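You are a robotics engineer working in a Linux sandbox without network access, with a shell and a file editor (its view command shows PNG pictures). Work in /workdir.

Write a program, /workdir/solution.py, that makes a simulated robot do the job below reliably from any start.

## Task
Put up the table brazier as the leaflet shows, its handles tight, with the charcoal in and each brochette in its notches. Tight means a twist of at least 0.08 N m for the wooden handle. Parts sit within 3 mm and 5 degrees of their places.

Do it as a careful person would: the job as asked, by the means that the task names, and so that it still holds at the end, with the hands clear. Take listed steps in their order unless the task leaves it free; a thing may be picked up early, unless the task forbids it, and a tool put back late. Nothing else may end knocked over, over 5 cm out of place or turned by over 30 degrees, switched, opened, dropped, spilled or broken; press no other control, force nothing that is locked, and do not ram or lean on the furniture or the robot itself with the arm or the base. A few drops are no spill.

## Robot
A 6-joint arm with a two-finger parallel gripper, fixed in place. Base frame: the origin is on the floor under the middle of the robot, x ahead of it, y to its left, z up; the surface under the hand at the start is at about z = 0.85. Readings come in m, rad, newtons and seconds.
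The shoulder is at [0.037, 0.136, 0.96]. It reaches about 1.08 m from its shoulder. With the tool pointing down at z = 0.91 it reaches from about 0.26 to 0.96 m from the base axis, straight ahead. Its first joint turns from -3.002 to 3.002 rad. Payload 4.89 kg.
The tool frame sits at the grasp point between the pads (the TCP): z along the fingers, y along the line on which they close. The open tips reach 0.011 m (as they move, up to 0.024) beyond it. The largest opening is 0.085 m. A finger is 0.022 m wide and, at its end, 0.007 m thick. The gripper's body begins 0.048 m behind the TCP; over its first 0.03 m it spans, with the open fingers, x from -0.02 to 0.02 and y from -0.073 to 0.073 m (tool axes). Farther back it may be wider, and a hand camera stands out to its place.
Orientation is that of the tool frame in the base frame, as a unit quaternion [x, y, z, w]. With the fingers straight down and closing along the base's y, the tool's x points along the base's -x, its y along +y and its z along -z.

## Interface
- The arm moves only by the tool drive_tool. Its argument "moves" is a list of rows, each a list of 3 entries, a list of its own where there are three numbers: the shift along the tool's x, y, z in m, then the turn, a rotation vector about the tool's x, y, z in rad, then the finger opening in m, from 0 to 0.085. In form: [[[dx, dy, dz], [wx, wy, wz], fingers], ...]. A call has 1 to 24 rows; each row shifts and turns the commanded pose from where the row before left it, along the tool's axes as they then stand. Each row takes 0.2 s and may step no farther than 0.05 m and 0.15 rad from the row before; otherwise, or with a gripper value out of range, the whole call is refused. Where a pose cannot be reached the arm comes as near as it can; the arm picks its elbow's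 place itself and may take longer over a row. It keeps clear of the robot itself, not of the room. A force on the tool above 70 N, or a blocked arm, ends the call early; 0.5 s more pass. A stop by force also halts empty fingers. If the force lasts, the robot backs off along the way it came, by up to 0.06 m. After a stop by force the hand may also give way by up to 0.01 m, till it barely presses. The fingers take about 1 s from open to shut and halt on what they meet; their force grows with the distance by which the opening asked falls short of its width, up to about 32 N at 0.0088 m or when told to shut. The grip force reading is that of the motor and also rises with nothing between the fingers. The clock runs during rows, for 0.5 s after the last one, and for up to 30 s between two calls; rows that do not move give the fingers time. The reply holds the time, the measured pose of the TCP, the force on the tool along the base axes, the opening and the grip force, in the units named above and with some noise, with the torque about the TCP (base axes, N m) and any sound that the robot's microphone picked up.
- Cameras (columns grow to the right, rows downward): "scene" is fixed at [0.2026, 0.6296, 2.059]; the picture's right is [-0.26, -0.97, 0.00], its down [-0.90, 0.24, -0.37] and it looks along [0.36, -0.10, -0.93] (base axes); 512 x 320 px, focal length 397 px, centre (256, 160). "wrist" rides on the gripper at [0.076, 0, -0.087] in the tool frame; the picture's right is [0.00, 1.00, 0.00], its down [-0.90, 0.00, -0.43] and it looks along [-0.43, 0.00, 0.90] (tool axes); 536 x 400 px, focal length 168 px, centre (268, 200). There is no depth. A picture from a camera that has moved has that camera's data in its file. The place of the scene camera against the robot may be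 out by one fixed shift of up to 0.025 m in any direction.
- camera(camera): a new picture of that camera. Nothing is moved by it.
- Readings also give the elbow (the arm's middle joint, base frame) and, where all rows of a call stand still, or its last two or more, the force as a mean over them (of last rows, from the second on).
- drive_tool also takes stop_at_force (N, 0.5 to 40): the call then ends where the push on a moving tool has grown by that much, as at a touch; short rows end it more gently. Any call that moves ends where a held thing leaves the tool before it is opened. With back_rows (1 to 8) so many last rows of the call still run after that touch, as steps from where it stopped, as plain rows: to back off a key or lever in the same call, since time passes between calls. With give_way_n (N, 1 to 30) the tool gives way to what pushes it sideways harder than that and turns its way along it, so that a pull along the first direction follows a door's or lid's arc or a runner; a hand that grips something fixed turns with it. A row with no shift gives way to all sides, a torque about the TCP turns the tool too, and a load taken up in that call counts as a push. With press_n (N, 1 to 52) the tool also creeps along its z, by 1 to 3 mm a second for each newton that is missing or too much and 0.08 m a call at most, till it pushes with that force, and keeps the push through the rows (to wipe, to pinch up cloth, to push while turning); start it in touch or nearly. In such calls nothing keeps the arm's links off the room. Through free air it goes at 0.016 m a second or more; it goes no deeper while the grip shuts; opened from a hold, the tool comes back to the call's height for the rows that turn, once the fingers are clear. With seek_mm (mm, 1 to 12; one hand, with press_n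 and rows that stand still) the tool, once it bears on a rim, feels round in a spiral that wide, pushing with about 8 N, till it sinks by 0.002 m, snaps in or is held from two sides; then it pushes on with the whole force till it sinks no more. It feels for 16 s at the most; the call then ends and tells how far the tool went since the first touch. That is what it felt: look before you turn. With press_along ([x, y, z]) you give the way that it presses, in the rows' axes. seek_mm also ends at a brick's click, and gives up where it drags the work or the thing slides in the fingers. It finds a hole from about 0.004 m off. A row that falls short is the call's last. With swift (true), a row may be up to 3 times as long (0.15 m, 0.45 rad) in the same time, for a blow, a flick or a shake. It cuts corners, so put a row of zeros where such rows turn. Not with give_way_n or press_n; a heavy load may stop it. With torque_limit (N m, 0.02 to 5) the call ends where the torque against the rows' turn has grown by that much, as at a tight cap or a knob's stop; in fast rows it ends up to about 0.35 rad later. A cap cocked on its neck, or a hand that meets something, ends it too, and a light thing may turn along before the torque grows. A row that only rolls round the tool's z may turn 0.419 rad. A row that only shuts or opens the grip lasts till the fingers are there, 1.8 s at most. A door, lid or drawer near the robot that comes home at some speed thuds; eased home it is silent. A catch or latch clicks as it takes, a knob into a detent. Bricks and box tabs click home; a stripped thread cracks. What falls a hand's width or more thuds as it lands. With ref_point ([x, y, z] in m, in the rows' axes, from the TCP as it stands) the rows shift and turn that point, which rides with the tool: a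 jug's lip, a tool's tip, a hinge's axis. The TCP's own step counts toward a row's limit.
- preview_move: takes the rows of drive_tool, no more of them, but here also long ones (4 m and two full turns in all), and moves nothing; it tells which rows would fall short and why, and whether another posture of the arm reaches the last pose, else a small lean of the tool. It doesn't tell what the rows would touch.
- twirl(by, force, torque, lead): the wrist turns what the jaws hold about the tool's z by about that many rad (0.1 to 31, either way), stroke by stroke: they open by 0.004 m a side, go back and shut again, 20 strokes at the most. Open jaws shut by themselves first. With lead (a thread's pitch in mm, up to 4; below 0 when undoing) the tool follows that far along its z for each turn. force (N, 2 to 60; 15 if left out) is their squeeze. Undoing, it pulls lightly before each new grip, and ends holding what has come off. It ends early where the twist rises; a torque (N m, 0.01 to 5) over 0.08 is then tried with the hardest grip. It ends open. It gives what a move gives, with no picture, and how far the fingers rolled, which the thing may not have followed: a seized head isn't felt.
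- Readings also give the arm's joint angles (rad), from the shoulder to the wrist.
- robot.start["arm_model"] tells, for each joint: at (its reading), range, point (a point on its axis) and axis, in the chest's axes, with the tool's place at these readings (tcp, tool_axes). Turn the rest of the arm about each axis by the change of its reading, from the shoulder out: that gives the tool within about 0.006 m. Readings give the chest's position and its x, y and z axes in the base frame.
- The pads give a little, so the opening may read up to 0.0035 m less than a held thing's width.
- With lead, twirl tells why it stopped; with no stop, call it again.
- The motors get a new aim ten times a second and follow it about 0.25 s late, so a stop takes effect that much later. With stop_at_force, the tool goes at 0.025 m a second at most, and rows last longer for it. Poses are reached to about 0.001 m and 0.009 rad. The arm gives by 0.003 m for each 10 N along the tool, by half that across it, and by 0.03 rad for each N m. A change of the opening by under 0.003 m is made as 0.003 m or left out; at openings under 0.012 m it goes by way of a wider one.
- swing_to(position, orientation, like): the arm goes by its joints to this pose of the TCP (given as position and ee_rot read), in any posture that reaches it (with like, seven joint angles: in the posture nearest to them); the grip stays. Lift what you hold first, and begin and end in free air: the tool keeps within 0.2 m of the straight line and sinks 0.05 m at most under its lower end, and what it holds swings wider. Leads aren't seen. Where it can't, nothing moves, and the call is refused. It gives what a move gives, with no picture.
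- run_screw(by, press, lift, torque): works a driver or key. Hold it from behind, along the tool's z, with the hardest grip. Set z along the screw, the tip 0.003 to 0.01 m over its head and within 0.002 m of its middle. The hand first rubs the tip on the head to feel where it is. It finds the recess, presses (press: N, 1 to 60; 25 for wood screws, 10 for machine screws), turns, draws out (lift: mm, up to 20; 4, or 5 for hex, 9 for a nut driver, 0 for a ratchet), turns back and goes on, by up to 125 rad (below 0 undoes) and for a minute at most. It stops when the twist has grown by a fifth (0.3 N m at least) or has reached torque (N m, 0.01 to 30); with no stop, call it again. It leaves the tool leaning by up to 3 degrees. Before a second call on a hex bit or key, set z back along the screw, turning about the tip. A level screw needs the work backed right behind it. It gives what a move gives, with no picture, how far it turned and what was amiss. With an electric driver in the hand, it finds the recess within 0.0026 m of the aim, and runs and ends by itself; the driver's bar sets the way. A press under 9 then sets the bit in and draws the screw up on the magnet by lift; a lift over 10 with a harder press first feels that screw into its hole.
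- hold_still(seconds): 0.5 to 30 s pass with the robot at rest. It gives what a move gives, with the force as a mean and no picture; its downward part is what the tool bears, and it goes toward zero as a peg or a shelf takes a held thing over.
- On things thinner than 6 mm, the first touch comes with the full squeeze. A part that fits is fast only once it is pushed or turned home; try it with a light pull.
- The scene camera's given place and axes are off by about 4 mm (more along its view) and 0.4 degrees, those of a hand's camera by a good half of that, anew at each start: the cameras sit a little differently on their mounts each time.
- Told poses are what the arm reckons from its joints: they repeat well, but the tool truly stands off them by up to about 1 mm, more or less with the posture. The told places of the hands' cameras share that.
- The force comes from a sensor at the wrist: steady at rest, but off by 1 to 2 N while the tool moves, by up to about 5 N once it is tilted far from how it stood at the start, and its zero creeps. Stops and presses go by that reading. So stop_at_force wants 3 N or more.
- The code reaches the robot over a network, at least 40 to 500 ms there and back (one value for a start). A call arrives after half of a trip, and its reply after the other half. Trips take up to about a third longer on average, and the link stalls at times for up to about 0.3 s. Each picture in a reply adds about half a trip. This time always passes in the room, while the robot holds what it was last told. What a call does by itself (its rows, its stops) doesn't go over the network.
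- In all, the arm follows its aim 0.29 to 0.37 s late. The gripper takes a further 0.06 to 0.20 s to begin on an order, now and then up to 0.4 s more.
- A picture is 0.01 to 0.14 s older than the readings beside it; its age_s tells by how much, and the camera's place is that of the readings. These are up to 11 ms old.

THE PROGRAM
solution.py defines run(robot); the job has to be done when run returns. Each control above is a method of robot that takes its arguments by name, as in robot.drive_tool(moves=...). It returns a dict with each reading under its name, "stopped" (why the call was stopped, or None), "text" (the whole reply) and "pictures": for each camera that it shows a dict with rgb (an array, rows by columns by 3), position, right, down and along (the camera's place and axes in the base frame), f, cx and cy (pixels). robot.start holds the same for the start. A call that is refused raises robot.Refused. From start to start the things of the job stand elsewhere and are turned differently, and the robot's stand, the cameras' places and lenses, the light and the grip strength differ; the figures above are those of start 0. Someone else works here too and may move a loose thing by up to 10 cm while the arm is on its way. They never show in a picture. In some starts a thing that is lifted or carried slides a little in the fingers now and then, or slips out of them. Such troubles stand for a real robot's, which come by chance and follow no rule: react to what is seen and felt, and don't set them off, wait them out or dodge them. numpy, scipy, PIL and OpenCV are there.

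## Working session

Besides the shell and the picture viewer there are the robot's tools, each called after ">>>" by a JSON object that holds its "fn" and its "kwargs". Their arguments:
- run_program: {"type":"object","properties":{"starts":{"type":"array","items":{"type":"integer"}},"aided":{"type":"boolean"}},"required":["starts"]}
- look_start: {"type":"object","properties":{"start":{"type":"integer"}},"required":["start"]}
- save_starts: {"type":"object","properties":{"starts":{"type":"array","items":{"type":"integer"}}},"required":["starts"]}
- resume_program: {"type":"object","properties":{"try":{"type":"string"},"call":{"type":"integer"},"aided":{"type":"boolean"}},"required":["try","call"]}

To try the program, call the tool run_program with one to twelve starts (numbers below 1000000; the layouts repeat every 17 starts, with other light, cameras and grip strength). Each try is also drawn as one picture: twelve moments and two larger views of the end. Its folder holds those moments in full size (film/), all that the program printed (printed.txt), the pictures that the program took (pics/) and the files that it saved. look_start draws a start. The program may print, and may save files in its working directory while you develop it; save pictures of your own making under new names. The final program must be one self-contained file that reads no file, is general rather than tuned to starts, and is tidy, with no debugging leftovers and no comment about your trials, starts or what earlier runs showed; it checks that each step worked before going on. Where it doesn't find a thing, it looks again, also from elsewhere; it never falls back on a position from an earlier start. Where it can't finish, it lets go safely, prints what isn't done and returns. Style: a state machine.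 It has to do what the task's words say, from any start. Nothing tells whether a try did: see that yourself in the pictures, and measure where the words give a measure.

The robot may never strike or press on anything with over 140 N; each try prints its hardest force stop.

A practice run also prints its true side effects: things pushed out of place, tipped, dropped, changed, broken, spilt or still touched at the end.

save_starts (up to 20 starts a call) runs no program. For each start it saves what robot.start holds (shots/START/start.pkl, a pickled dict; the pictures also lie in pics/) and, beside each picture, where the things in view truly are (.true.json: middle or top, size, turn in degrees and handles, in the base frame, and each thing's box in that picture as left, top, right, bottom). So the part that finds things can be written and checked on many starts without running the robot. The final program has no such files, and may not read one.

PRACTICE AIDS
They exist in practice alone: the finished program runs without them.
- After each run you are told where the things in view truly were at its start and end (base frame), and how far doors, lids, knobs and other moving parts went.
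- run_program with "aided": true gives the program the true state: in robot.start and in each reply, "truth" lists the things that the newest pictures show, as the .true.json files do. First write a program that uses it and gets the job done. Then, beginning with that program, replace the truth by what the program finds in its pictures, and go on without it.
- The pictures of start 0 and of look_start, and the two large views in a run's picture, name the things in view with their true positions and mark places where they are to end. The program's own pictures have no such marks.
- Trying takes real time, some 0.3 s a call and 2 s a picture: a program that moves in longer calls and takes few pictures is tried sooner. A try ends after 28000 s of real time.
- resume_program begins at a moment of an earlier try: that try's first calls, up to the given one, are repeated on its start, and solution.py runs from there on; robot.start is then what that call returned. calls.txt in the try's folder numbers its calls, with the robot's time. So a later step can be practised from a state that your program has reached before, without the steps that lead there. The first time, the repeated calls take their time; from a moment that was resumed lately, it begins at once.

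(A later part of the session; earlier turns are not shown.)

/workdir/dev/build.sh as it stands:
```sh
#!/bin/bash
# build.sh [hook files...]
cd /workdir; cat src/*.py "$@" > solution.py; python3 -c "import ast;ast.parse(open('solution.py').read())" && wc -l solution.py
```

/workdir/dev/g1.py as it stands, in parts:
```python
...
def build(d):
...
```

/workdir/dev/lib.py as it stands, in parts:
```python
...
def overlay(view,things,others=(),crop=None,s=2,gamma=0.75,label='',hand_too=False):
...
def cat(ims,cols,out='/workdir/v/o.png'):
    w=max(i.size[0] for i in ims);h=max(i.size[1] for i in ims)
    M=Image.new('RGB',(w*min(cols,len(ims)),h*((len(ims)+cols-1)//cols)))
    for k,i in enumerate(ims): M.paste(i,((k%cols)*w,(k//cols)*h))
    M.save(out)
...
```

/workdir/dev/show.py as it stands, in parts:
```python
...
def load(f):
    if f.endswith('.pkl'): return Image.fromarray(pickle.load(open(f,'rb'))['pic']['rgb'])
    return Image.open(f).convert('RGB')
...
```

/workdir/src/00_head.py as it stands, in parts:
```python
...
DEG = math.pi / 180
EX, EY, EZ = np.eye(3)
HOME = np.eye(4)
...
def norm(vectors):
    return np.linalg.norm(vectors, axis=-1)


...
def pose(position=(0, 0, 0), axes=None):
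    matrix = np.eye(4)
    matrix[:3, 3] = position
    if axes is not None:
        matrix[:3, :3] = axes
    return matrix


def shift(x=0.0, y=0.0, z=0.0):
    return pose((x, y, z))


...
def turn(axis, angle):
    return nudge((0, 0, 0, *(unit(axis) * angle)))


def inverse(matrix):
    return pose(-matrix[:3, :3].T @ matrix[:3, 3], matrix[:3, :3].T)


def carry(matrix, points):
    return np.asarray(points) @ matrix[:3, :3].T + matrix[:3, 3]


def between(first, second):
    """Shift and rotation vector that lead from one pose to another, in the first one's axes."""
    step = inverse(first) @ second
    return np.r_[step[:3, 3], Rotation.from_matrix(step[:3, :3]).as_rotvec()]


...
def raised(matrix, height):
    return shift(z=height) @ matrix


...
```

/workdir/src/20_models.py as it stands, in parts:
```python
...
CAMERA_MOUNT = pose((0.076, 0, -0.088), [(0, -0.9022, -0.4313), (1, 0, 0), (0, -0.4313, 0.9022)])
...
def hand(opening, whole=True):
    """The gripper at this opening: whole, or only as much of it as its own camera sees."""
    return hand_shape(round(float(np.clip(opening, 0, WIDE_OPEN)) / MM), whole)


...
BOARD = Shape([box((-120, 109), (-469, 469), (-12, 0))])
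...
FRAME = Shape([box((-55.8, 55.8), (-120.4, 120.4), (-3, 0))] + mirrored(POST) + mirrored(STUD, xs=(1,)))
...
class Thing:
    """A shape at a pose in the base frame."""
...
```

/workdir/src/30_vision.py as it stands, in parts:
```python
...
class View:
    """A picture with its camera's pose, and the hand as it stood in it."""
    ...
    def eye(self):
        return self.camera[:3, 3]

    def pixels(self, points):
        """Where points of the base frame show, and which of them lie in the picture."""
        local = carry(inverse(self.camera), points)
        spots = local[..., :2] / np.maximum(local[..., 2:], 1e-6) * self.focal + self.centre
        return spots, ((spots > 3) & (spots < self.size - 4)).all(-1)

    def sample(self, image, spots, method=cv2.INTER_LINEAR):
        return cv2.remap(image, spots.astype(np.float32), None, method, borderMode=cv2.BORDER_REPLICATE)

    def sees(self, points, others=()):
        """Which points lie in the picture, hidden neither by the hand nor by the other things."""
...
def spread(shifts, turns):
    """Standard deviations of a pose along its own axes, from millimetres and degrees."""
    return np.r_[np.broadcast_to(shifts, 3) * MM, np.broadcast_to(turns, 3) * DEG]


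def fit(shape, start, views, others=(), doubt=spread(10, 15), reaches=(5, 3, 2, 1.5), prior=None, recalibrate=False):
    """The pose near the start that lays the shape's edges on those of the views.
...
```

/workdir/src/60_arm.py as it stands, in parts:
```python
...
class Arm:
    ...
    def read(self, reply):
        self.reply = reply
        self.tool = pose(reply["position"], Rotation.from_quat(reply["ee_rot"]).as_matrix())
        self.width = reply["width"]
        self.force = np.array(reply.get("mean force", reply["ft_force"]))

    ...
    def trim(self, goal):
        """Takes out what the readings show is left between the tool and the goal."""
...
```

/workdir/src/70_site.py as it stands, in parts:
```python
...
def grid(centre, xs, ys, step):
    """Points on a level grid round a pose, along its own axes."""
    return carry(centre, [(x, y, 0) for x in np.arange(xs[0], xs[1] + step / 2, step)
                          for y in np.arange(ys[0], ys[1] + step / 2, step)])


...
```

>>> {"fn": "run_program", "kwargs": {"starts": [1,2,3,4,5,6,7,8,9,10,11,13], "aided": true}}

```text
start 1: the program ran to its end; ended at 79 s after 35 calls; force stops 0; side effects: none; picture: runs/009_start1/film.png
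truly, at the start (base frame, m): brazier frame middle [0.642, 0.365, 0.898], turned -90.0 degrees; ash pan middle [0.585, 0.86, 0.868], turned 36.0 degrees; fire grate middle [0.592, 0.673, 0.873], turned 19.0 degrees; charcoal briquette middle [0.775, 0.417, 0.866], turned 170.0 degrees; charcoal briquette middle [0.477, 0.468, 0.86], turned -135.0 degrees; charcoal briquette middle [0.483, 0.294, 0.86], turned -95.0 degrees; charcoal briquette middle [0.551, 0.381, 0.872], turned 127.0 degrees; charcoal briquette middle [0.542, 0.275, 0.872], turned -90.0 degrees; charcoal briquette middle [0.507, 0.212, 0.865], turned -77.0 degrees; end plate middle [0.574, 0.572, 0.892], turned 0.0 degrees; notched side middle [0.743, 0.485, 0.892], turned -90.0 degrees; end plate middle [0.574, 0.156, 0.892], turned 0.0 degrees; notched side middle [0.743, 0.245, 0.892], turned -90.0 degrees; kefta brochette middle [0.665, 0.113, 0.878], turned -90.0 degrees; chicken brochette middle [0.665, 0.035, 0.878], turned -90.0 degrees; pepper brochette middle [0.666, -0.043, 0.878], turned -90.0 degrees
truly, at the end (base frame, m): brazier frame middle [0.642, 0.365, 0.898], turned -90.0 degrees; ash pan middle [0.585, 0.86, 0.868], turned 36.0 degrees; fire grate middle [0.592, 0.673, 0.873], turned 19.0 degrees; charcoal briquette middle [0.775, 0.417, 0.866], turned 170.0 degrees; charcoal briquette middle [0.477, 0.468, 0.86], turned -135.0 degrees; charcoal briquette middle [0.483, 0.294, 0.86], turned -95.0 degrees; charcoal briquette middle [0.551, 0.381, 0.872], turned 127.0 degrees; charcoal briquette middle [0.542, 0.275, 0.872], turned -90.0 degrees; charcoal briquette middle [0.507, 0.212, 0.865], turned -77.0 degrees; end plate middle [0.574, 0.572, 0.892], turned 0.0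 degrees; notched side middle [0.743, 0.485, 0.892], turned -90.0 degrees; end plate middle [0.574, 0.156, 0.892], turned 0.0 degrees; notched side middle [0.743, 0.245, 0.892], turned -90.0 degrees; kefta brochette middle [0.665, 0.113, 0.878], turned -90.0 degrees; chicken brochette middle [0.665, 0.035, 0.878], turned -90.0 degrees; pepper brochette middle [0.666, -0.043, 0.878], turned -90.0 degrees
scan [0.42] [ 6.418e-01  3.641e-01  8.982e-01 -1.600e-03 -1.700e-03 -3.000e-04]
cal [ 6.420e-01  3.646e-01  8.979e-01 -2.300e-03 -2.000e-04  1.000e-04] [-0.0007  0.0005  0.0003  0.0031  0.0002 -0.0006]
trim [ 0.7 -0.4 -0.2  4.  -2.  -6. ] [ 0.  -0.8  0.8 -6.  -4.   2. ]
touch True 0.8927 [-0.4  0.2  0.2] 0.0304
time 83.0425181388855

start 2: the program ran to its end; ended at 81 s after 36 calls; force stops 0; side effects: none; picture: runs/009_start2/film.png
truly, at the start (base frame, m): brazier frame middle [0.692, 0.415, 0.898], turned -90.0 degrees; ash pan middle [0.613, 0.887, 0.87], turned 114.0 degrees; fire grate middle [0.692, 0.715, 0.873], turned 0.0 degrees; charcoal briquette middle [0.555, 0.572, 0.864], turned 89.0 degrees; charcoal briquette middle [0.542, 0.456, 0.86], turned -28.0 degrees; charcoal briquette middle [0.498, 0.309, 0.86], turned -178.0 degrees; charcoal briquette middle [0.505, 0.354, 0.86], turned -14.0 degrees; charcoal briquette middle [0.578, 0.288, 0.872], turned 122.0 degrees; charcoal briquette middle [0.54, 0.399, 0.86], turned -173.0 degrees; end plate middle [0.624, 0.622, 0.892], turned 0.0 degrees; notched side middle [0.793, 0.535, 0.892], turned -90.0 degrees; end plate middle [0.624, 0.206, 0.892], turned 0.0 degrees; notched side middle [0.793, 0.295, 0.892], turned -90.0 degrees; kefta brochette middle [0.715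, 0.163, 0.878], turned -90.0 degrees; chicken brochette middle [0.715, 0.085, 0.878], turned -90.0 degrees; pepper brochette middle [0.715, 0.007, 0.878], turned -90.0 degrees
truly, at the end (base frame, m): brazier frame middle [0.692, 0.415, 0.898], turned -90.0 degrees; ash pan middle [0.613, 0.887, 0.87], turned 114.0 degrees; fire grate middle [0.692, 0.715, 0.873], turned 0.0 degrees; charcoal briquette middle [0.555, 0.572, 0.864], turned 89.0 degrees; charcoal briquette middle [0.542, 0.456, 0.86], turned -28.0 degrees; charcoal briquette middle [0.498, 0.309, 0.86], turned -178.0 degrees; charcoal briquette middle [0.505, 0.354, 0.86], turned -14.0 degrees; charcoal briquette middle [0.578, 0.288, 0.872], turned 122.0 degrees; charcoal briquette middle [0.54, 0.399, 0.86], turned -173.0 degrees; end plate middle [0.624, 0.622, 0.892], turned 0.0 degrees; notched side middle [0.793, 0.535, 0.892], turned -90.0 degrees; end plate middle [0.624, 0.206, 0.892], turned 0.0 degrees; notched side middle [0.793, 0.295, 0.892], turned -90.0 degrees; kefta brochette middle [0.715, 0.163, 0.878], turned -90.0 degrees; chicken brochette middle [0.715, 0.085, 0.878], turned -90.0 degrees; pepper brochette middle [0.715, 0.007, 0.878], turned -90.0 degrees
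scan [0.48] [ 6.919e-01  4.159e-01  8.903e-01  3.000e-04 -1.900e-03  3.500e-03]
cal [ 6.919e-01  4.146e-01  8.918e-01  1.000e-04  1.200e-03 -1.000e-03] [ 0.0022  0.0007 -0.0005 -0.004  -0.0056  0.0003]
trim [ 0.  -0.5  0.  -0.  -0.   2. ] [-0.1 -0.4  0.1  0.  -0.   0. ]
touch False 0.8922 [ 0.2 -0.4  0.8] 0.0295
time 88.73502969741821

start 3: the program ran to its end; ended at 83 s after 36 calls; force stops 0; side effects: none; picture: runs/009_start3/film.png
truly, at the start (base frame, m): brazier frame middle [0.742, 0.365, 0.898], turned -90.0 degrees; ash pan middle [0.671, 0.777, 0.87], turned 174.0 degrees; fire grate middle [0.742, 0.665, 0.873], turned 0.0 degrees; charcoal briquette middle [0.595, 0.531, 0.864], turned 89.0 degrees; charcoal briquette middle [0.572, 0.437, 0.86], turned 60.0 degrees; charcoal briquette middle [0.552, 0.314, 0.86], turned -15.0 degrees; charcoal briquette middle [0.581, 0.251, 0.86], turned 102.0 degrees; charcoal briquette middle [0.648, 0.368, 0.872], turned 141.0 degrees; charcoal briquette middle [0.591, 0.386, 0.86], turned -142.0 degrees; end plate middle [0.674, 0.572, 0.892], turned 0.0 degrees; notched side middle [0.843, 0.485, 0.892], turned -90.0 degrees; end plate middle [0.674, 0.156, 0.892], turned 0.0 degrees; notched side middle [0.843, 0.245, 0.892], turned -90.0 degrees; kefta brochette middle [0.765, 0.113, 0.878], turned -90.0 degrees; chicken brochette middle [0.765, 0.035, 0.878], turned -90.0 degrees; pepper brochette middle [0.765, -0.043, 0.878], turned -90.0 degrees
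truly, at the end (base frame, m): brazier frame middle [0.742, 0.365, 0.898], turned -90.0 degrees; ash pan middle [0.671, 0.777, 0.87], turned 174.0 degrees; fire grate middle [0.742, 0.665, 0.873], turned 0.0 degrees; charcoal briquette middle [0.595, 0.531, 0.864], turned 89.0 degrees; charcoal briquette middle [0.572, 0.437, 0.86], turned 60.0 degrees; charcoal briquette middle [0.552, 0.314, 0.86], turned -15.0 degrees; charcoal briquette middle [0.581, 0.251, 0.86], turned 102.0 degrees; charcoal briquette middle [0.648, 0.368, 0.872], turned 141.0 degrees; charcoal briquette middle [0.591, 0.386, 0.86], turned -142.0 degrees; end plate middle [0.674, 0.572, 0.892], turned 0.0 degrees; notched side middle [0.843, 0.485, 0.892], turned -90.0 degrees; end plate middle [0.674, 0.156, 0.892], turned 0.0 degrees; notched side middle [0.843, 0.245, 0.892], turned -90.0 degrees; kefta brochette middle [0.765, 0.113, 0.878], turned -90.0 degrees; chicken brochette middle [0.765, 0.035, 0.878], turned -90.0 degrees; pepper brochette middle [0.765, -0.043, 0.878], turned -90.0 degrees
scan [0.48] [ 7.401e-01  3.644e-01  8.884e-01 -3.500e-03  6.000e-04 -1.000e-04]
cal [ 7.425e-01  3.651e-01  8.936e-01  1.000e-04 -2.600e-03 -5.000e-04] [ 0.0002 -0.001  -0.0061 -0.0037  0.0045 -0.0004]
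trim [ 0.2 -0.6  0.1 -0.   2.   0. ] [ 0.1 -0.6 -0.1 -6.  -6.   8. ]
touch False 0.8926 [0.1 0.1 0.3] 0.0304
time 73.23228716850281

start 4: the program ran to its end; ended at 90 s after 35 calls; force stops 0; side effects: none; picture: runs/009_start4/film.png
truly, at the start (base frame, m): brazier frame middle [0.792, 0.365, 0.898], turned -90.0 degrees; ash pan middle [0.734, 0.83, 0.87], turned -168.0 degrees; fire grate middle [0.702, 0.674, 0.873], turned 7.0 degrees; charcoal briquette middle [0.691, 0.529, 0.872], turned 95.0 degrees; charcoal briquette middle [0.653, 0.464, 0.864], turned 90.0 degrees; charcoal briquette middle [0.657, 0.395, 0.865], turned 145.0 degrees; charcoal briquette middle [0.704, 0.213, 0.872], turned 32.0 degrees; charcoal briquette middle [0.598, 0.231, 0.86], turned -160.0 degrees; charcoal briquette middle [0.637, 0.289, 0.86], turned 131.0 degrees; end plate middle [0.724, 0.572, 0.892], turned 0.0 degrees; notched side middle [0.893, 0.485, 0.892], turned -90.0 degrees; end plate middle [0.724, 0.156, 0.892], turned 0.0 degrees; notched side middle [0.893, 0.245, 0.892], turned -90.0 degrees; kefta brochette middle [0.815, 0.113, 0.878], turned -90.0 degrees; chicken brochette middle [0.815, 0.035, 0.878], turned -90.0 degrees; pepper brochette middle [0.815, -0.043, 0.878], turned -90.0 degrees
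truly, at the end (base frame, m): brazier frame middle [0.792, 0.365, 0.898], turned -90.0 degrees; ash pan middle [0.734, 0.83, 0.87], turned -167.0 degrees; fire grate middle [0.702, 0.674, 0.873], turned 7.0 degrees; charcoal briquette middle [0.691, 0.529, 0.872], turned 95.0 degrees; charcoal briquette middle [0.653, 0.464, 0.864], turned 90.0 degrees; charcoal briquette middle [0.657, 0.395, 0.865], turned 145.0 degrees; charcoal briquette middle [0.704, 0.213, 0.872], turned 32.0 degrees; charcoal briquette middle [0.598, 0.231, 0.86], turned -160.0 degrees; charcoal briquette middle [0.637, 0.289, 0.86], turned 131.0 degrees; end plate middle [0.724, 0.572, 0.892], turned 0.0 degrees; notched side middle [0.893, 0.485, 0.892], turned -90.0 degrees; end plate middle [0.724, 0.156, 0.892], turned 0.0 degrees; notched side middle [0.893, 0.245, 0.892], turned -90.0 degrees; kefta brochette middle [0.815, 0.113, 0.878], turned -90.0 degrees; chicken brochette middle [0.815, 0.035, 0.878], turned -90.0 degrees; pepper brochette middle [0.815, -0.043, 0.878], turned -90.0 degrees
scan [0.55] [ 0.7911  0.3628  0.8923 -0.0069 -0.0065  0.0023]
cal [ 7.917e-01  3.646e-01  8.922e-01 -8.000e-04  2.400e-03 -5.000e-04] [-0.0022 -0.0002  0.0001 -0.0017  0.0001 -0.0002]
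trim [-0.1 -0.1  1.5  4.  -0.  -2. ] [-0.2  0.9  0.5  4.  -0.  -2. ]
touch False 0.892 [-0.8 -0.3  0.5] 0.0307
time 93.70944738388062

start 5: the program ran to its end; ended at 76 s after 35 calls; force stops 0; side effects: none; picture: runs/009_start5/film.png
truly, at the start (base frame, m): brazier frame middle [0.692, 0.315, 0.898], turned -90.0 degrees; ash pan middle [0.675, 0.816, 0.867], turned 26.0 degrees; fire grate middle [0.692, 0.615, 0.873], turned 0.0 degrees; charcoal briquette middle [0.588, 0.481, 0.872], turned 72.0 degrees; charcoal briquette middle [0.592, 0.405, 0.872], turned -90.0 degrees; charcoal briquette middle [0.514, 0.305, 0.86], turned 84.0 degrees; charcoal briquette middle [0.513, 0.172, 0.86], turned -46.0 degrees; charcoal briquette middle [0.551, 0.181, 0.864], turned -88.0 degrees; charcoal briquette middle [0.604, 0.335, 0.872], turned -18.0 degrees; end plate middle [0.624, 0.522, 0.892], turned 0.0 degrees; notched side middle [0.793, 0.435, 0.892], turned -90.0 degrees; end plate middle [0.624, 0.106, 0.892], turned 0.0 degrees; notched side middle [0.793, 0.195, 0.892], turned -90.0 degrees; kefta brochette middle [0.715, 0.063, 0.878], turned -90.0 degrees; chicken brochette middle [0.716, -0.015, 0.878], turned -90.0 degrees; pepper brochette middle [0.716, -0.093, 0.878], turned -90.0 degrees
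truly, at the end (base frame, m): brazier frame middle [0.692, 0.315, 0.898], turned -90.0 degrees; ash pan middle [0.675, 0.816, 0.867], turned 26.0 degrees; fire grate middle [0.692, 0.615, 0.873], turned 0.0 degrees; charcoal briquette middle [0.588, 0.481, 0.872], turned 72.0 degrees; charcoal briquette middle [0.592, 0.405, 0.872], turned -90.0 degrees; charcoal briquette middle [0.514, 0.305, 0.86], turned 84.0 degrees; charcoal briquette middle [0.513, 0.172, 0.86], turned -46.0 degrees; charcoal briquette middle [0.551, 0.181, 0.864], turned -88.0 degrees; charcoal briquette middle [0.604, 0.335, 0.872], turned -18.0 degrees; end plate middle [0.624, 0.522, 0.892], turned 0.0 degrees; notched side middle [0.793, 0.435, 0.892], turned -90.0 degrees; end plate middle [0.624, 0.106, 0.892], turned 0.0 degrees; notched side middle [0.793, 0.195, 0.892], turned -90.0 degrees; kefta brochette middle [0.715, 0.063, 0.878], turned -90.0 degrees; chicken brochette middle [0.716, -0.015, 0.878], turned -90.0 degrees; pepper brochette middle [0.716, -0.093, 0.878], turned -90.0 degrees
scan [0.56] [ 0.6918  0.3156  0.891   0.002   0.0031 -0.0031]
cal [0.6921 0.316  0.8917 0.0014 0.0022 0.0015] [-0.0009 -0.0005 -0.0004 -0.0036  0.0022 -0.0041]
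trim [0.8 0.3 0.3 2.  4.  2. ] [ 0.7  0.1 -0.   2.   4.   2. ]
touch False 0.8925 [ 0.2 -0.2  0.6] 0.03
time 81.0011739730835

start 6: the program ran to its end; ended at 80 s after 36 calls; force stops 0; side effects: none; picture: runs/009_start6/film.png
truly, at the start (base frame, m): brazier frame middle [0.592, 0.315, 0.898], turned -90.0 degrees; ash pan middle [0.58, 0.783, 0.87], turned 115.0 degrees; fire grate middle [0.525, 0.598, 0.873], turned 171.0 degrees; charcoal briquette middle [0.739, 0.583, 0.864], turned 84.0 degrees; charcoal briquette middle [0.413, 0.42, 0.86], turned 172.0 degrees; charcoal briquette middle [0.488, 0.255, 0.872], turned 18.0 degrees; charcoal briquette middle [0.41, 0.168, 0.86], turned -147.0 degrees; charcoal briquette middle [0.409, 0.343, 0.86], turned -105.0 degrees; charcoal briquette middle [0.436, 0.24, 0.86], turned 102.0 degrees; end plate middle [0.524, 0.522, 0.892], turned 0.0 degrees; notched side middle [0.693, 0.435, 0.892], turned -90.0 degrees; end plate middle [0.524, 0.106, 0.892], turned 0.0 degrees; notched side middle [0.693, 0.195, 0.892], turned -90.0 degrees; kefta brochette middle [0.615, 0.063, 0.878], turned -90.0 degrees; chicken brochette middle [0.616, -0.015, 0.878], turned -90.0 degrees; pepper brochette middle [0.616, -0.093, 0.878], turned -90.0 degrees
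truly, at the end (base frame, m): brazier frame middle [0.592, 0.315, 0.898], turned -90.0 degrees; fire grate middle [0.525, 0.598, 0.873], turned 171.0 degrees; charcoal briquette middle [0.413, 0.42, 0.86], turned 172.0 degrees; charcoal briquette middle [0.488, 0.255, 0.872], turned 18.0 degrees; charcoal briquette middle [0.41, 0.168, 0.86], turned -147.0 degrees; charcoal briquette middle [0.409, 0.343, 0.86], turned -105.0 degrees; charcoal briquette middle [0.436, 0.24, 0.86], turned 102.0 degrees; end plate middle [0.524, 0.522, 0.892], turned 0.0 degrees; notched side middle [0.693, 0.435, 0.892], turned -90.0 degrees; end plate middle [0.524, 0.106, 0.892], turned 0.0 degrees; notched side middle [0.693, 0.195, 0.892], turned -90.0 degrees; kefta brochette middle [0.615, 0.063, 0.878], turned -90.0 degrees; chicken brochette middle [0.616, -0.015, 0.878], turned -90.0 degrees; pepper brochette middle [0.616, -0.093, 0.878], turned -90.0 degrees; pepper brochette middle [0.616, -0.132, 0.878], turned -90.0 degrees; chicken brochette middle [0.428, -0.159, 0.861], turned 178.0 degrees
scan [0.52, 0.19] [ 5.932e-01  3.148e-01  8.919e-01  6.000e-04 -9.600e-03 -1.600e-03]
cal [ 5.915e-01  3.153e-01  8.923e-01 -1.300e-03  9.000e-04  7.000e-04] [-0.0001  0.0005 -0.0004 -0.0005 -0.0049 -0.0037]
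trim [-0.4  0.5  0.1  4.   2.  -4. ] [ 0.6  0.8 -0.3 -4.  -4.   6. ]
touch False 0.8922 [ 0.5 -0.6  0.3] 0.0303
time 72.64230155944824

start 7: the program ran to its end; ended at 82 s after 36 calls; force stops 0; side effects: none; picture: runs/009_start7/film.png
truly, at the start (base frame, m): brazier frame middle [0.692, 0.365, 0.898], turned -90.0 degrees; ash pan middle [0.661, 0.836, 0.87], turned 146.0 degrees; fire grate middle [0.692, 0.665, 0.873], turned 0.0 degrees; charcoal briquette middle [0.598, 0.195, 0.872], turned 69.0 degrees; charcoal briquette middle [0.529, 0.449, 0.86], turned -4.0 degrees; charcoal briquette middle [0.557, 0.393, 0.865], turned -123.0 degrees; charcoal briquette middle [0.526, 0.314, 0.86], turned -80.0 degrees; charcoal briquette middle [0.605, 0.336, 0.872], turned 85.0 degrees; charcoal briquette middle [0.545, 0.241, 0.86], turned 56.0 degrees; end plate middle [0.624, 0.572, 0.892], turned 0.0 degrees; notched side middle [0.793, 0.485, 0.892], turned -90.0 degrees; end plate middle [0.624, 0.156, 0.892], turned 0.0 degrees; notched side middle [0.793, 0.245, 0.892], turned -90.0 degrees; kefta brochette middle [0.715, 0.113, 0.878], turned -90.0 degrees; chicken brochette middle [0.715, 0.035, 0.878], turned -90.0 degrees; pepper brochette middle [0.715, -0.043, 0.878], turned -90.0 degrees
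truly, at the end (base frame, m): brazier frame middle [0.692, 0.365, 0.898], turned -90.0 degrees; ash pan middle [0.661, 0.836, 0.87], turned 146.0 degrees; fire grate middle [0.692, 0.665, 0.873], turned 0.0 degrees; charcoal briquette middle [0.598, 0.195, 0.872], turned 69.0 degrees; charcoal briquette middle [0.529, 0.449, 0.86], turned -4.0 degrees; charcoal briquette middle [0.557, 0.393, 0.865], turned -123.0 degrees; charcoal briquette middle [0.526, 0.314, 0.86], turned -80.0 degrees; charcoal briquette middle [0.605, 0.336, 0.872], turned 85.0 degrees; charcoal briquette middle [0.545, 0.241, 0.86], turned 56.0 degrees; end plate middle [0.624, 0.572, 0.892], turned 0.0 degrees; notched side middle [0.793, 0.485, 0.892], turned -90.0 degrees; end plate middle [0.624, 0.156, 0.892], turned 0.0 degrees; notched side middle [0.793, 0.245, 0.892], turned -90.0 degrees; kefta brochette middle [0.715, 0.113, 0.878], turned -90.0 degrees; chicken brochette middle [0.715, 0.035, 0.878], turned -90.0 degrees; pepper brochette middle [0.715, -0.043, 0.878], turned -90.0 degrees
scan [0.43] [ 0.6923  0.3618  0.8889 -0.002   0.0035 -0.0037]
cal [ 6.921e-01  3.642e-01  8.888e-01 -7.000e-04 -6.000e-04 -8.000e-04] [-0.0011 -0.0018 -0.0002  0.0015 -0.0015 -0.0031]
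trim [-0.4 -0.1 -0.5  4.  -0.   2. ] [ 0.2 -0.9  0.3  2.  -0.  -0. ]
touch False 0.8919 [1.2 0.6 0.5] 0.0299
time 95.93778824806213

start 8: the program ran to its end; ended at 78 s after 35 calls; force stops 0; side effects: none; picture: runs/009_start8/film.png
truly, at the start (base frame, m): brazier frame middle [0.592, 0.465, 0.898], turned -90.0 degrees; ash pan middle [0.532, 0.911, 0.87], turned -6.0 degrees; fire grate middle [0.514, 0.767, 0.873], turned -179.0 degrees; charcoal briquette middle [0.483, 0.631, 0.872], turned 48.0 degrees; charcoal briquette middle [0.415, 0.581, 0.86], turned 89.0 degrees; charcoal briquette middle [0.411, 0.412, 0.86], turned -130.0 degrees; charcoal briquette middle [0.492, 0.461, 0.872], turned -9.0 degrees; charcoal briquette middle [0.411, 0.357, 0.86], turned 41.0 degrees; charcoal briquette middle [0.496, 0.386, 0.872], turned 104.0 degrees; end plate middle [0.524, 0.672, 0.892], turned 0.0 degrees; notched side middle [0.693, 0.585, 0.892], turned -90.0 degrees; end plate middle [0.524, 0.256, 0.892], turned 0.0 degrees; notched side middle [0.693, 0.345, 0.892], turned -90.0 degrees; kefta brochette middle [0.615, 0.213, 0.878], turned -90.0 degrees; chicken brochette middle [0.615, 0.135, 0.878], turned -90.0 degrees; pepper brochette middle [0.615, 0.057, 0.878], turned -90.0 degrees
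truly, at the end (base frame, m): brazier frame middle [0.592, 0.465, 0.898], turned -90.0 degrees; ash pan middle [0.532, 0.911, 0.87], turned -6.0 degrees; fire grate middle [0.514, 0.767, 0.873], turned -179.0 degrees; charcoal briquette middle [0.483, 0.631, 0.872], turned 48.0 degrees; charcoal briquette middle [0.415, 0.581, 0.86], turned 89.0 degrees; charcoal briquette middle [0.411, 0.412, 0.86], turned -130.0 degrees; charcoal briquette middle [0.492, 0.461, 0.872], turned -9.0 degrees; charcoal briquette middle [0.411, 0.357, 0.86], turned 41.0 degrees; charcoal briquette middle [0.496, 0.386, 0.872], turned 104.0 degrees; end plate middle [0.524, 0.672, 0.892], turned 0.0 degrees; notched side middle [0.693, 0.585, 0.892], turned -90.0 degrees; end plate middle [0.524, 0.256, 0.892], turned 0.0 degrees; notched side middle [0.693, 0.345, 0.892], turned -90.0 degrees; kefta brochette middle [0.615, 0.213, 0.878], turned -90.0 degrees; chicken brochette middle [0.615, 0.135, 0.878], turned -90.0 degrees; pepper brochette middle [0.615, 0.057, 0.878], turned -90.0 degrees
scan [0.52] [ 5.915e-01  4.645e-01  8.944e-01  1.100e-03  2.000e-04 -1.000e-03]
cal [ 5.912e-01  4.647e-01  8.947e-01 -1.300e-03  2.900e-03  1.000e-04] [ 0.0002  0.0005 -0.      0.0023 -0.0012 -0.0007]
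trim [-0.2 -0.3  0.7  4.   2.  -0. ] [-0.2  0.6 -0.1 -6.  -0.   0. ]
touch False 0.8924 [-0.5  0.9  0.6] 0.0299
time 70.46270370483398

start 9: the program ran to its end; ended at 81 s after 36 calls; force stops 0; side effects: none; picture: runs/009_start9/film.png
truly, at the start (base frame, m): brazier frame middle [0.742, 0.365, 0.898], turned -90.0 degrees; ash pan middle [0.687, 0.849, 0.869], turned -57.0 degrees; fire grate middle [0.714, 0.674, 0.873], turned -178.0 degrees; charcoal briquette middle [0.649, 0.5, 0.872], turned 169.0 degrees; charcoal briquette middle [0.642, 0.455, 0.872], turned -90.0 degrees; charcoal briquette middle [0.603, 0.377, 0.864], turned -90.0 degrees; charcoal briquette middle [0.546, 0.39, 0.86], turned 2.0 degrees; charcoal briquette middle [0.557, 0.298, 0.86], turned 103.0 degrees; charcoal briquette middle [0.566, 0.224, 0.86], turned 133.0 degrees; end plate middle [0.674, 0.572, 0.892], turned 0.0 degrees; notched side middle [0.843, 0.485, 0.892], turned -90.0 degrees; end plate middle [0.674, 0.156, 0.892], turned 0.0 degrees; notched side middle [0.843, 0.245, 0.892], turned -90.0 degrees; kefta brochette middle [0.765, 0.113, 0.878], turned -90.0 degrees; chicken brochette middle [0.765, 0.035, 0.878], turned -90.0 degrees; pepper brochette middle [0.765, -0.043, 0.878], turned -90.0 degrees
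truly, at the end (base frame, m): brazier frame middle [0.742, 0.365, 0.898], turned -90.0 degrees; ash pan middle [0.687, 0.849, 0.869], turned -57.0 degrees; fire grate middle [0.714, 0.674, 0.873], turned -178.0 degrees; charcoal briquette middle [0.649, 0.5, 0.872], turned 169.0 degrees; charcoal briquette middle [0.642, 0.455, 0.872], turned -90.0 degrees; charcoal briquette middle [0.603, 0.377, 0.864], turned -90.0 degrees; charcoal briquette middle [0.546, 0.39, 0.86], turned 2.0 degrees; charcoal briquette middle [0.557, 0.298, 0.86], turned 103.0 degrees; charcoal briquette middle [0.566, 0.224, 0.86], turned 133.0 degrees; end plate middle [0.674, 0.572, 0.892], turned 0.0 degrees; notched side middle [0.843, 0.485, 0.892], turned -90.0 degrees; end plate middle [0.674, 0.156, 0.892], turned 0.0 degrees; notched side middle [0.843, 0.245, 0.892], turned -90.0 degrees; kefta brochette middle [0.765, 0.113, 0.878], turned -90.0 degrees; chicken brochette middle [0.765, 0.035, 0.878], turned -90.0 degrees; pepper brochette middle [0.765, -0.043, 0.878], turned -90.0 degrees
scan [0.46] [ 0.7415  0.3647  0.8904 -0.0022  0.0016  0.0009]
cal [ 7.420e-01  3.650e-01  8.924e-01 -1.700e-03 -2.200e-03  5.000e-04] [ 0.0003  0.0003 -0.0016  0.0002 -0.0019  0.0015]
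trim [ 0.4 -1.1  0.2 -0.   6.  -2. ] [-0.  -0.4  0.  -0.   4.  -2. ]
touch False 0.892 [0.6 0.1 1.6] 0.03
time 84.41486263275146

start 10: the program ran to its end; ended at 83 s after 35 calls; force stops 0; side effects: none; picture: runs/009_start10/film.png
truly, at the start (base frame, m): brazier frame middle [0.692, 0.365, 0.898], turned -90.0 degrees; ash pan middle [0.697, 0.864, 0.868], turned 98.0 degrees; fire grate middle [0.652, 0.667, 0.873], turned -3.0 degrees; charcoal briquette middle [0.559, 0.522, 0.866], turned -48.0 degrees; charcoal briquette middle [0.592, 0.455, 0.872], turned -90.0 degrees; charcoal briquette middle [0.544, 0.21, 0.864], turned -86.0 degrees; charcoal briquette middle [0.516, 0.309, 0.86], turned -158.0 degrees; charcoal briquette middle [0.495, 0.213, 0.86], turned -64.0 degrees; charcoal briquette middle [0.542, 0.372, 0.86], turned -81.0 degrees; end plate middle [0.624, 0.572, 0.892], turned 0.0 degrees; notched side middle [0.793, 0.485, 0.892], turned -90.0 degrees; end plate middle [0.624, 0.156, 0.892], turned 0.0 degrees; notched side middle [0.793, 0.245, 0.892], turned -90.0 degrees; kefta brochette middle [0.715, 0.113, 0.878], turned -90.0 degrees; chicken brochette middle [0.715, 0.035, 0.878], turned -90.0 degrees; pepper brochette middle [0.716, -0.043, 0.878], turned -90.0 degrees
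truly, at the end (base frame, m): brazier frame middle [0.692, 0.365, 0.898], turned -90.0 degrees; ash pan middle [0.697, 0.864, 0.868], turned 98.0 degrees; fire grate middle [0.652, 0.667, 0.873], turned -3.0 degrees; charcoal briquette middle [0.559, 0.522, 0.866], turned -48.0 degrees; charcoal briquette middle [0.592, 0.455, 0.872], turned -90.0 degrees; charcoal briquette middle [0.544, 0.21, 0.864], turned -86.0 degrees; charcoal briquette middle [0.516, 0.309, 0.86], turned -158.0 degrees; charcoal briquette middle [0.495, 0.213, 0.86], turned -64.0 degrees; charcoal briquette middle [0.542, 0.372, 0.86], turned -81.0 degrees; end plate middle [0.624, 0.572, 0.892], turned 0.0 degrees; notched side middle [0.793, 0.485, 0.892], turned -90.0 degrees; end plate middle [0.624, 0.156, 0.892], turned 0.0 degrees; notched side middle [0.793, 0.245, 0.892], turned -90.0 degrees; kefta brochette middle [0.715, 0.113, 0.878], turned -90.0 degrees; chicken brochette middle [0.715, 0.035, 0.878], turned -90.0 degrees; pepper brochette middle [0.716, -0.043, 0.878], turned -90.0 degrees
scan [0.47] [6.902e-01 3.653e-01 8.912e-01 2.600e-03 1.020e-02 4.000e-04]
cal [ 6.913e-01  3.649e-01  8.934e-01  7.000e-04  1.800e-03 -1.100e-03] [ 0.0005 -0.0005 -0.0026 -0.002  -0.0035 -0.0026]
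trim [ 0.3  0.1 -0.7  2.  -6.   2. ] [-0.1  0.6  0.  -6.  -4.  -8. ]
touch False 0.8921 [0.6 0.  1.1] 0.03
time 87.94004678726196

start 11: the program ran to its end; ended at 92 s after 35 calls; force stops 0; side effects: none; picture: runs/009_start11/film.png
truly, at the start (base frame, m): brazier frame middle [0.592, 0.315, 0.898], turned -90.0 degrees; ash pan middle [0.592, 0.73, 0.87], turned 0.0 degrees; fire grate middle [0.592, 0.615, 0.873], turned 0.0 degrees; charcoal briquette middle [0.448, 0.488, 0.864], turned -95.0 degrees; charcoal briquette middle [0.437, 0.403, 0.86], turned 7.0 degrees; charcoal briquette middle [0.492, 0.345, 0.872], turned -90.0 degrees; charcoal briquette middle [0.477, 0.296, 0.872], turned -171.0 degrees; charcoal briquette middle [0.409, 0.26, 0.86], turned -61.0 degrees; charcoal briquette middle [0.409, 0.173, 0.86], turned -29.0 degrees; end plate middle [0.524, 0.522, 0.892], turned 0.0 degrees; notched side middle [0.693, 0.435, 0.892], turned -90.0 degrees; end plate middle [0.524, 0.106, 0.892], turned 0.0 degrees; notched side middle [0.693, 0.195, 0.892], turned -90.0 degrees; kefta brochette middle [0.615, 0.063, 0.878], turned -90.0 degrees; chicken brochette middle [0.615, -0.015, 0.878], turned -90.0 degrees; pepper brochette middle [0.615, -0.093, 0.878], turned -90.0 degrees
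truly, at the end (base frame, m): brazier frame middle [0.592, 0.315, 0.898], turned -90.0 degrees; ash pan middle [0.592, 0.73, 0.87], turned 0.0 degrees; fire grate middle [0.592, 0.615, 0.873], turned 0.0 degrees; charcoal briquette middle [0.448, 0.488, 0.864], turned -95.0 degrees; charcoal briquette middle [0.437, 0.403, 0.86], turned 7.0 degrees; charcoal briquette middle [0.492, 0.345, 0.872], turned -90.0 degrees; charcoal briquette middle [0.477, 0.296, 0.872], turned -171.0 degrees; charcoal briquette middle [0.409, 0.26, 0.86], turned -61.0 degrees; charcoal briquette middle [0.409, 0.173, 0.86], turned -29.0 degrees; end plate middle [0.524, 0.522, 0.892], turned 0.0 degrees; notched side middle [0.693, 0.435, 0.892], turned -90.0 degrees; end plate middle [0.524, 0.106, 0.892], turned 0.0 degrees; notched side middle [0.693, 0.195, 0.892], turned -90.0 degrees; kefta brochette middle [0.615, 0.063, 0.878], turned -90.0 degrees; chicken brochette middle [0.615, -0.015, 0.878], turned -90.0 degrees; pepper brochette middle [0.615, -0.093, 0.878], turned -90.0 degrees
scan [0.45] [ 0.5923  0.3121  0.8959 -0.0036 -0.0026 -0.0019]
cal [ 0.5919  0.3146  0.8944 -0.001   0.0025 -0.0013] [ 0.0002  0.     -0.0009  0.0065 -0.0034  0.0032]
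trim [-0.8 -0.8 -0.1  4.  -6.  -4. ] [-0.3 -0.1 -0.1  4.  -6.   4. ]
touch False 0.8921 [-0.5  0.3  0.6] 0.0303
time 75.18894815444946

start 13: the program ran to its end; ended at 82 s after 36 calls; force stops 0; side effects: none; picture: runs/009_start13/film.png
truly, at the start (base frame, m): brazier frame middle [0.742, 0.365, 0.898], turned -90.0 degrees; ash pan middle [0.703, 0.84, 0.869], turned -39.0 degrees; fire grate middle [0.742, 0.665, 0.873], turned 0.0 degrees; charcoal briquette middle [0.642, 0.515, 0.872], turned -90.0 degrees; charcoal briquette middle [0.567, 0.446, 0.86], turned 108.0 degrees; charcoal briquette middle [0.544, 0.375, 0.86], turned 159.0 degrees; charcoal briquette middle [0.553, 0.3, 0.86], turned 108.0 degrees; charcoal briquette middle [0.598, 0.38, 0.86], turned 36.0 degrees; charcoal briquette middle [0.629, 0.28, 0.872], turned 24.0 degrees; end plate middle [0.674, 0.572, 0.892], turned 0.0 degrees; notched side middle [0.843, 0.485, 0.892], turned -90.0 degrees; end plate middle [0.674, 0.156, 0.892], turned 0.0 degrees; notched side middle [0.843, 0.245, 0.892], turned -90.0 degrees; kefta brochette middle [0.765, 0.113, 0.878], turned -90.0 degrees; chicken brochette middle [0.765, 0.035, 0.878], turned -90.0 degrees; pepper brochette middle [0.766, -0.043, 0.878], turned -90.0 degrees
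truly, at the end (base frame, m): brazier frame middle [0.742, 0.365, 0.898], turned -90.0 degrees; ash pan middle [0.703, 0.84, 0.869], turned -39.0 degrees; fire grate middle [0.742, 0.665, 0.873], turned 0.0 degrees; charcoal briquette middle [0.642, 0.515, 0.872], turned -90.0 degrees; charcoal briquette middle [0.567, 0.446, 0.86], turned 108.0 degrees; charcoal briquette middle [0.544, 0.375, 0.86], turned 159.0 degrees; charcoal briquette middle [0.553, 0.3, 0.86], turned 108.0 degrees; charcoal briquette middle [0.598, 0.38, 0.86], turned 36.0 degrees; charcoal briquette middle [0.629, 0.28, 0.872], turned 24.0 degrees; end plate middle [0.674, 0.572, 0.892], turned 0.0 degrees; notched side middle [0.843, 0.485, 0.892], turned -90.0 degrees; end plate middle [0.674, 0.156, 0.892], turned 0.0 degrees; notched side middle [0.843, 0.245, 0.892], turned -90.0 degrees; kefta brochette middle [0.765, 0.113, 0.878], turned -90.0 degrees; chicken brochette middle [0.765, 0.035, 0.878], turned -90.0 degrees; pepper brochette middle [0.766, -0.043, 0.878], turned -90.0 degrees
scan [0.41] [ 0.7431  0.3642  0.8872 -0.0022 -0.0009 -0.0019]
cal [ 7.429e-01  3.646e-01  8.870e-01 -1.600e-03  6.000e-04 -1.000e-04] [-0.0005 -0.0009 -0.0009  0.001   0.003  -0.004 ]
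trim [-0.  -0.4  1.1 -2.  -2.   2. ] [-0.3 -0.4 -0.4  4.   2.  -0. ]
touch False 0.8926 [0.3 0.1 0.5] 0.0304
time 87.48700594902039
```

```bash
cd /workdir
cat >> dev/lib.py <<'E'
def survey(s):
    d=pickle.load(open(f'/workdir/runs/009_start{s}/survey.pkl','rb'))
    vs=[View(v['pic'],HOME,Thing(hand(v['width'],False),v['tool'])) for v in d['views']]
    F=d['F'].copy(); dz=0.8922-F[2,3]; F[2,3]=0.8922; F[:3,:3]=np.eye(3)
    corr=inverse(CAMERA_MOUNT)@shift(z=-dz)@CAMERA_MOUNT
    for v in vs: v.camera=v.told@corr
    F=fit(FRAME,F,vs,doubt=spread((10,10,0.05),(0.02,0.02,3)),recalibrate=True)
    truth={}
    for v in d['views']:
        for t in v['truth']: truth[(t['name'],tuple(np.round(t['centre'],2)))]=t
    return F,[v for v,w in zip(vs,d['views']) if w['tag']=='S'],[v for v,w in zip(vs,d['views']) if w['tag']=='C'],list(truth.values())
E
cat > dev/t9.py <<'E'
exec(open('/workdir/dev/lib.py').read())
import matplotlib; 
E
python3 -c "import matplotlib" ; cat > dev/t9.py <<'E'
exec(open('/workdir/dev/lib.py').read())
data=collections.defaultdict(list); ims=[]
for s in (1,2,3,4,5,6,7,8,9,10,11,13):
    F,S,C,truth=survey(s); B=raised(F,-0.03); b=Thing(BOARD,B)
    def col(P):
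        out=[]
        for v in S:
            sp,ok=v.pixels(P); ok&=v.sees(P)&(norm(P-v.eye)<0.34)
            if ok.any(): out.append(v.sample(v.image,sp[ok][None])[0])
        return np.log(np.vstack(out)+8) if out else np.zeros((0,3))
    table=np.median(col(grid(B@shift(z=-0.012),(-0.26,-0.14),(-0.45,0.45),0.02)),0)
    board=np.median(col(grid(B,(-0.115,-0.07),(-0.45,0.45),0.01)),0)
    print(s,between(HOME,F)[:3].round(4),np.exp(table).round(),(board-table).round(2),round(float(S[0].grain),1),[int(np.median(v.image[60:200])) for v in S])
    def add(n,P): data[n].append(col(P)-board)
    add('table',grid(B@shift(z=-0.012),(-0.26,-0.2),(-0.45,0.45),0.02)); add('board',grid(B,(-0.115,-0.105),(-0.45,0.2),0.01)); add('frame',grid(F,(-.03,.03),(-.09,.09),0.01))
    for t in truth:
        n=t['name'].split()[0]; T=pose(t['centre'])@turn(EZ,t['yaw']*DEG)
        if n=='charcoal': add(n,grid(T,(-.005,.005),(-.005,.005),0.005))
        if n in('kefta','chicken','pepper'):
            add(n,carry(T,[(0,y,0) for y in np.arange(-0.012,0.06,0.004)])); add('wood',carry(T,[(0,y,0) for y in np.arange(-0.085,-0.045,0.004)]))
        if n=='ash': add(n,grid(T,(-.09,.09),(-.03,.03),0.015))
        if n=='fire': add(n,grid(T@shift(z=-0.007),(-.1,.1),(-.04,.04),0.0071))
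        if n in('end','notched'): add('green',carry(T,[(x,0,z) for x in (-.03,0,.03) for z in (0.005,0.015)]))
    if s in(4,7): ims+=[overlay(v,[],s=0.72,gamma=1,crop=(0,0,536,300)) for v in S]
for n,d in data.items():
    d=np.vstack(d); f=np.c_[d[:,0]-d[:,1],d[:,2]-d[:,1],d[:,1]]
    print('%8s'%n,*[np.percentile(f[:,k],(3,20,50,80,97)).round(2) for k in range(3)])
cat(ims,5)
E
python3 dev/t9.py
```

```text
1 [0.642  0.3646 0.8922] [157. 149. 133.] [-0.2  -0.46 -0.78] 1.1 [130, 133, 104, 99, 128, 111, 92, 81, 103, 130]
2 [0.6919 0.4146 0.8922] [169. 149. 129.] [-0.11 -0.34 -0.66] 0.9 [123, 127, 99, 91, 135, 138, 83, 118, 105, 100]
3 [0.7426 0.3652 0.8922] [179. 156. 136.] [-0.18 -0.41 -0.73] 1.5 [146, 122, 133, 139, 162, 169, 87, 112, 105, 138]
4 [0.7917 0.3646 0.8922] [162. 141. 122.] [-0.15 -0.39 -0.73] 1.1 [123, 121, 95, 123, 102, 128, 89, 79, 110, 129]
5 [0.6921 0.316  0.8922] [169. 153. 131.] [-0.13 -0.36 -0.68] 1.0 [154, 129, 103, 93, 144, 112, 90, 84, 118, 144]
6 [0.5916 0.3153 0.8922] [188. 162. 135.] [-0.15 -0.38 -0.71] 1.2 [132, 96, 93, 137, 138, 146, 73, 117, 124, 123]
7 [0.6921 0.3642 0.8922] [162. 143. 126.] [-0.24 -0.47 -0.81] 2.0 [116, 122, 112, 107, 137, 142, 69, 104, 88, 104]
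8 [0.5913 0.4647 0.8922] [162. 140. 117.] [-0.19 -0.42 -0.72] 1.0 [131, 130, 100, 90, 115, 105, 72, 91, 109, 102]
9 [0.7421 0.365  0.8922] [147. 131. 112.] [-0.16 -0.38 -0.7 ] 1.6 [117, 116, 119, 121, 104, 135, 81, 111, 99, 99]
10 [0.6914 0.3649 0.8922] [143. 129. 113.] [-0.14 -0.35 -0.66] 1.4 [122, 112, 90, 102, 109, 106, 83, 75, 92, 126]
11 [0.5919 0.3146 0.8922] [168. 152. 132.] [-0.16 -0.4  -0.75] 0.9 [116, 122, 135, 118, 135, 119, 87, 101, 117, 111]
13 [0.7429 0.3646 0.8922] [174. 165. 146.] [-0.2  -0.44 -0.77] 1.6 [149, 125, 108, 106, 160, 159, 87, 103, 102, 145]
   table [-0.26 -0.24 -0.24 -0.23 -0.21] [0.3  0.31 0.33 0.34 0.36] [0.11 0.31 0.44 0.53 0.62]
   board [-0.23 -0.02 -0.    0.01  0.04] [-0.08 -0.04 -0.01  0.03  0.32] [-0.62 -0.12  0.06  0.21  0.33]
   frame [-0.27 -0.25 -0.24 -0.23 -0.21] [0.32 0.34 0.36 0.37 0.4 ] [-0.65 -0.42 -0.29 -0.19 -0.05]
     ash [-0.36 -0.28 -0.24 -0.22 -0.18] [0.31 0.35 0.38 0.42 0.52] [-1.11 -0.74 -0.45 -0.06  0.83]
    fire [-0.07 -0.03 -0.01  0.01  0.06] [0.05 0.12 0.19 0.24 0.29] [-0.95 -0.61 -0.42 -0.25 -0.11]
charcoal [-0.28 -0.25 -0.24 -0.23 -0.2 ] [0.3  0.34 0.36 0.37 0.41] [-1.06 -0.62 -0.43 -0.31 -0.21]
   green [-0.89 -0.61 -0.44 -0.35 -0.27] [-0.07  0.08  0.15  0.22  0.3 ] [-0.91 -0.59 -0.21  0.03  0.31]
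   kefta [0.14 0.2  0.25 0.29 0.34] [0.19 0.23 0.25 0.27 0.29] [-0.51 -0.28 -0.03  0.15  0.28]
    wood [-0.01  0.01  0.03  0.05  0.09] [-0.17 -0.11 -0.07 -0.05 -0.01] [-0.45 -0.19  0.01  0.15  0.26]
 chicken [-0.19 -0.09 -0.03  0.03  0.11] [-0.59 -0.37 -0.22 -0.1   0.06] [-0.27  0.11  0.38  0.61  0.75]
  pepper [-0.94 -0.83 -0.75 -0.68 -0.57] [-0.8  -0.53 -0.36 -0.18  0.03] [-0.25  0.06  0.28  0.47  0.63]Traceback (most recent call last):
  File "<string>", line 1, in <module>
    import matplotlib
ModuleNotFoundError: No module named 'matplotlib'
```

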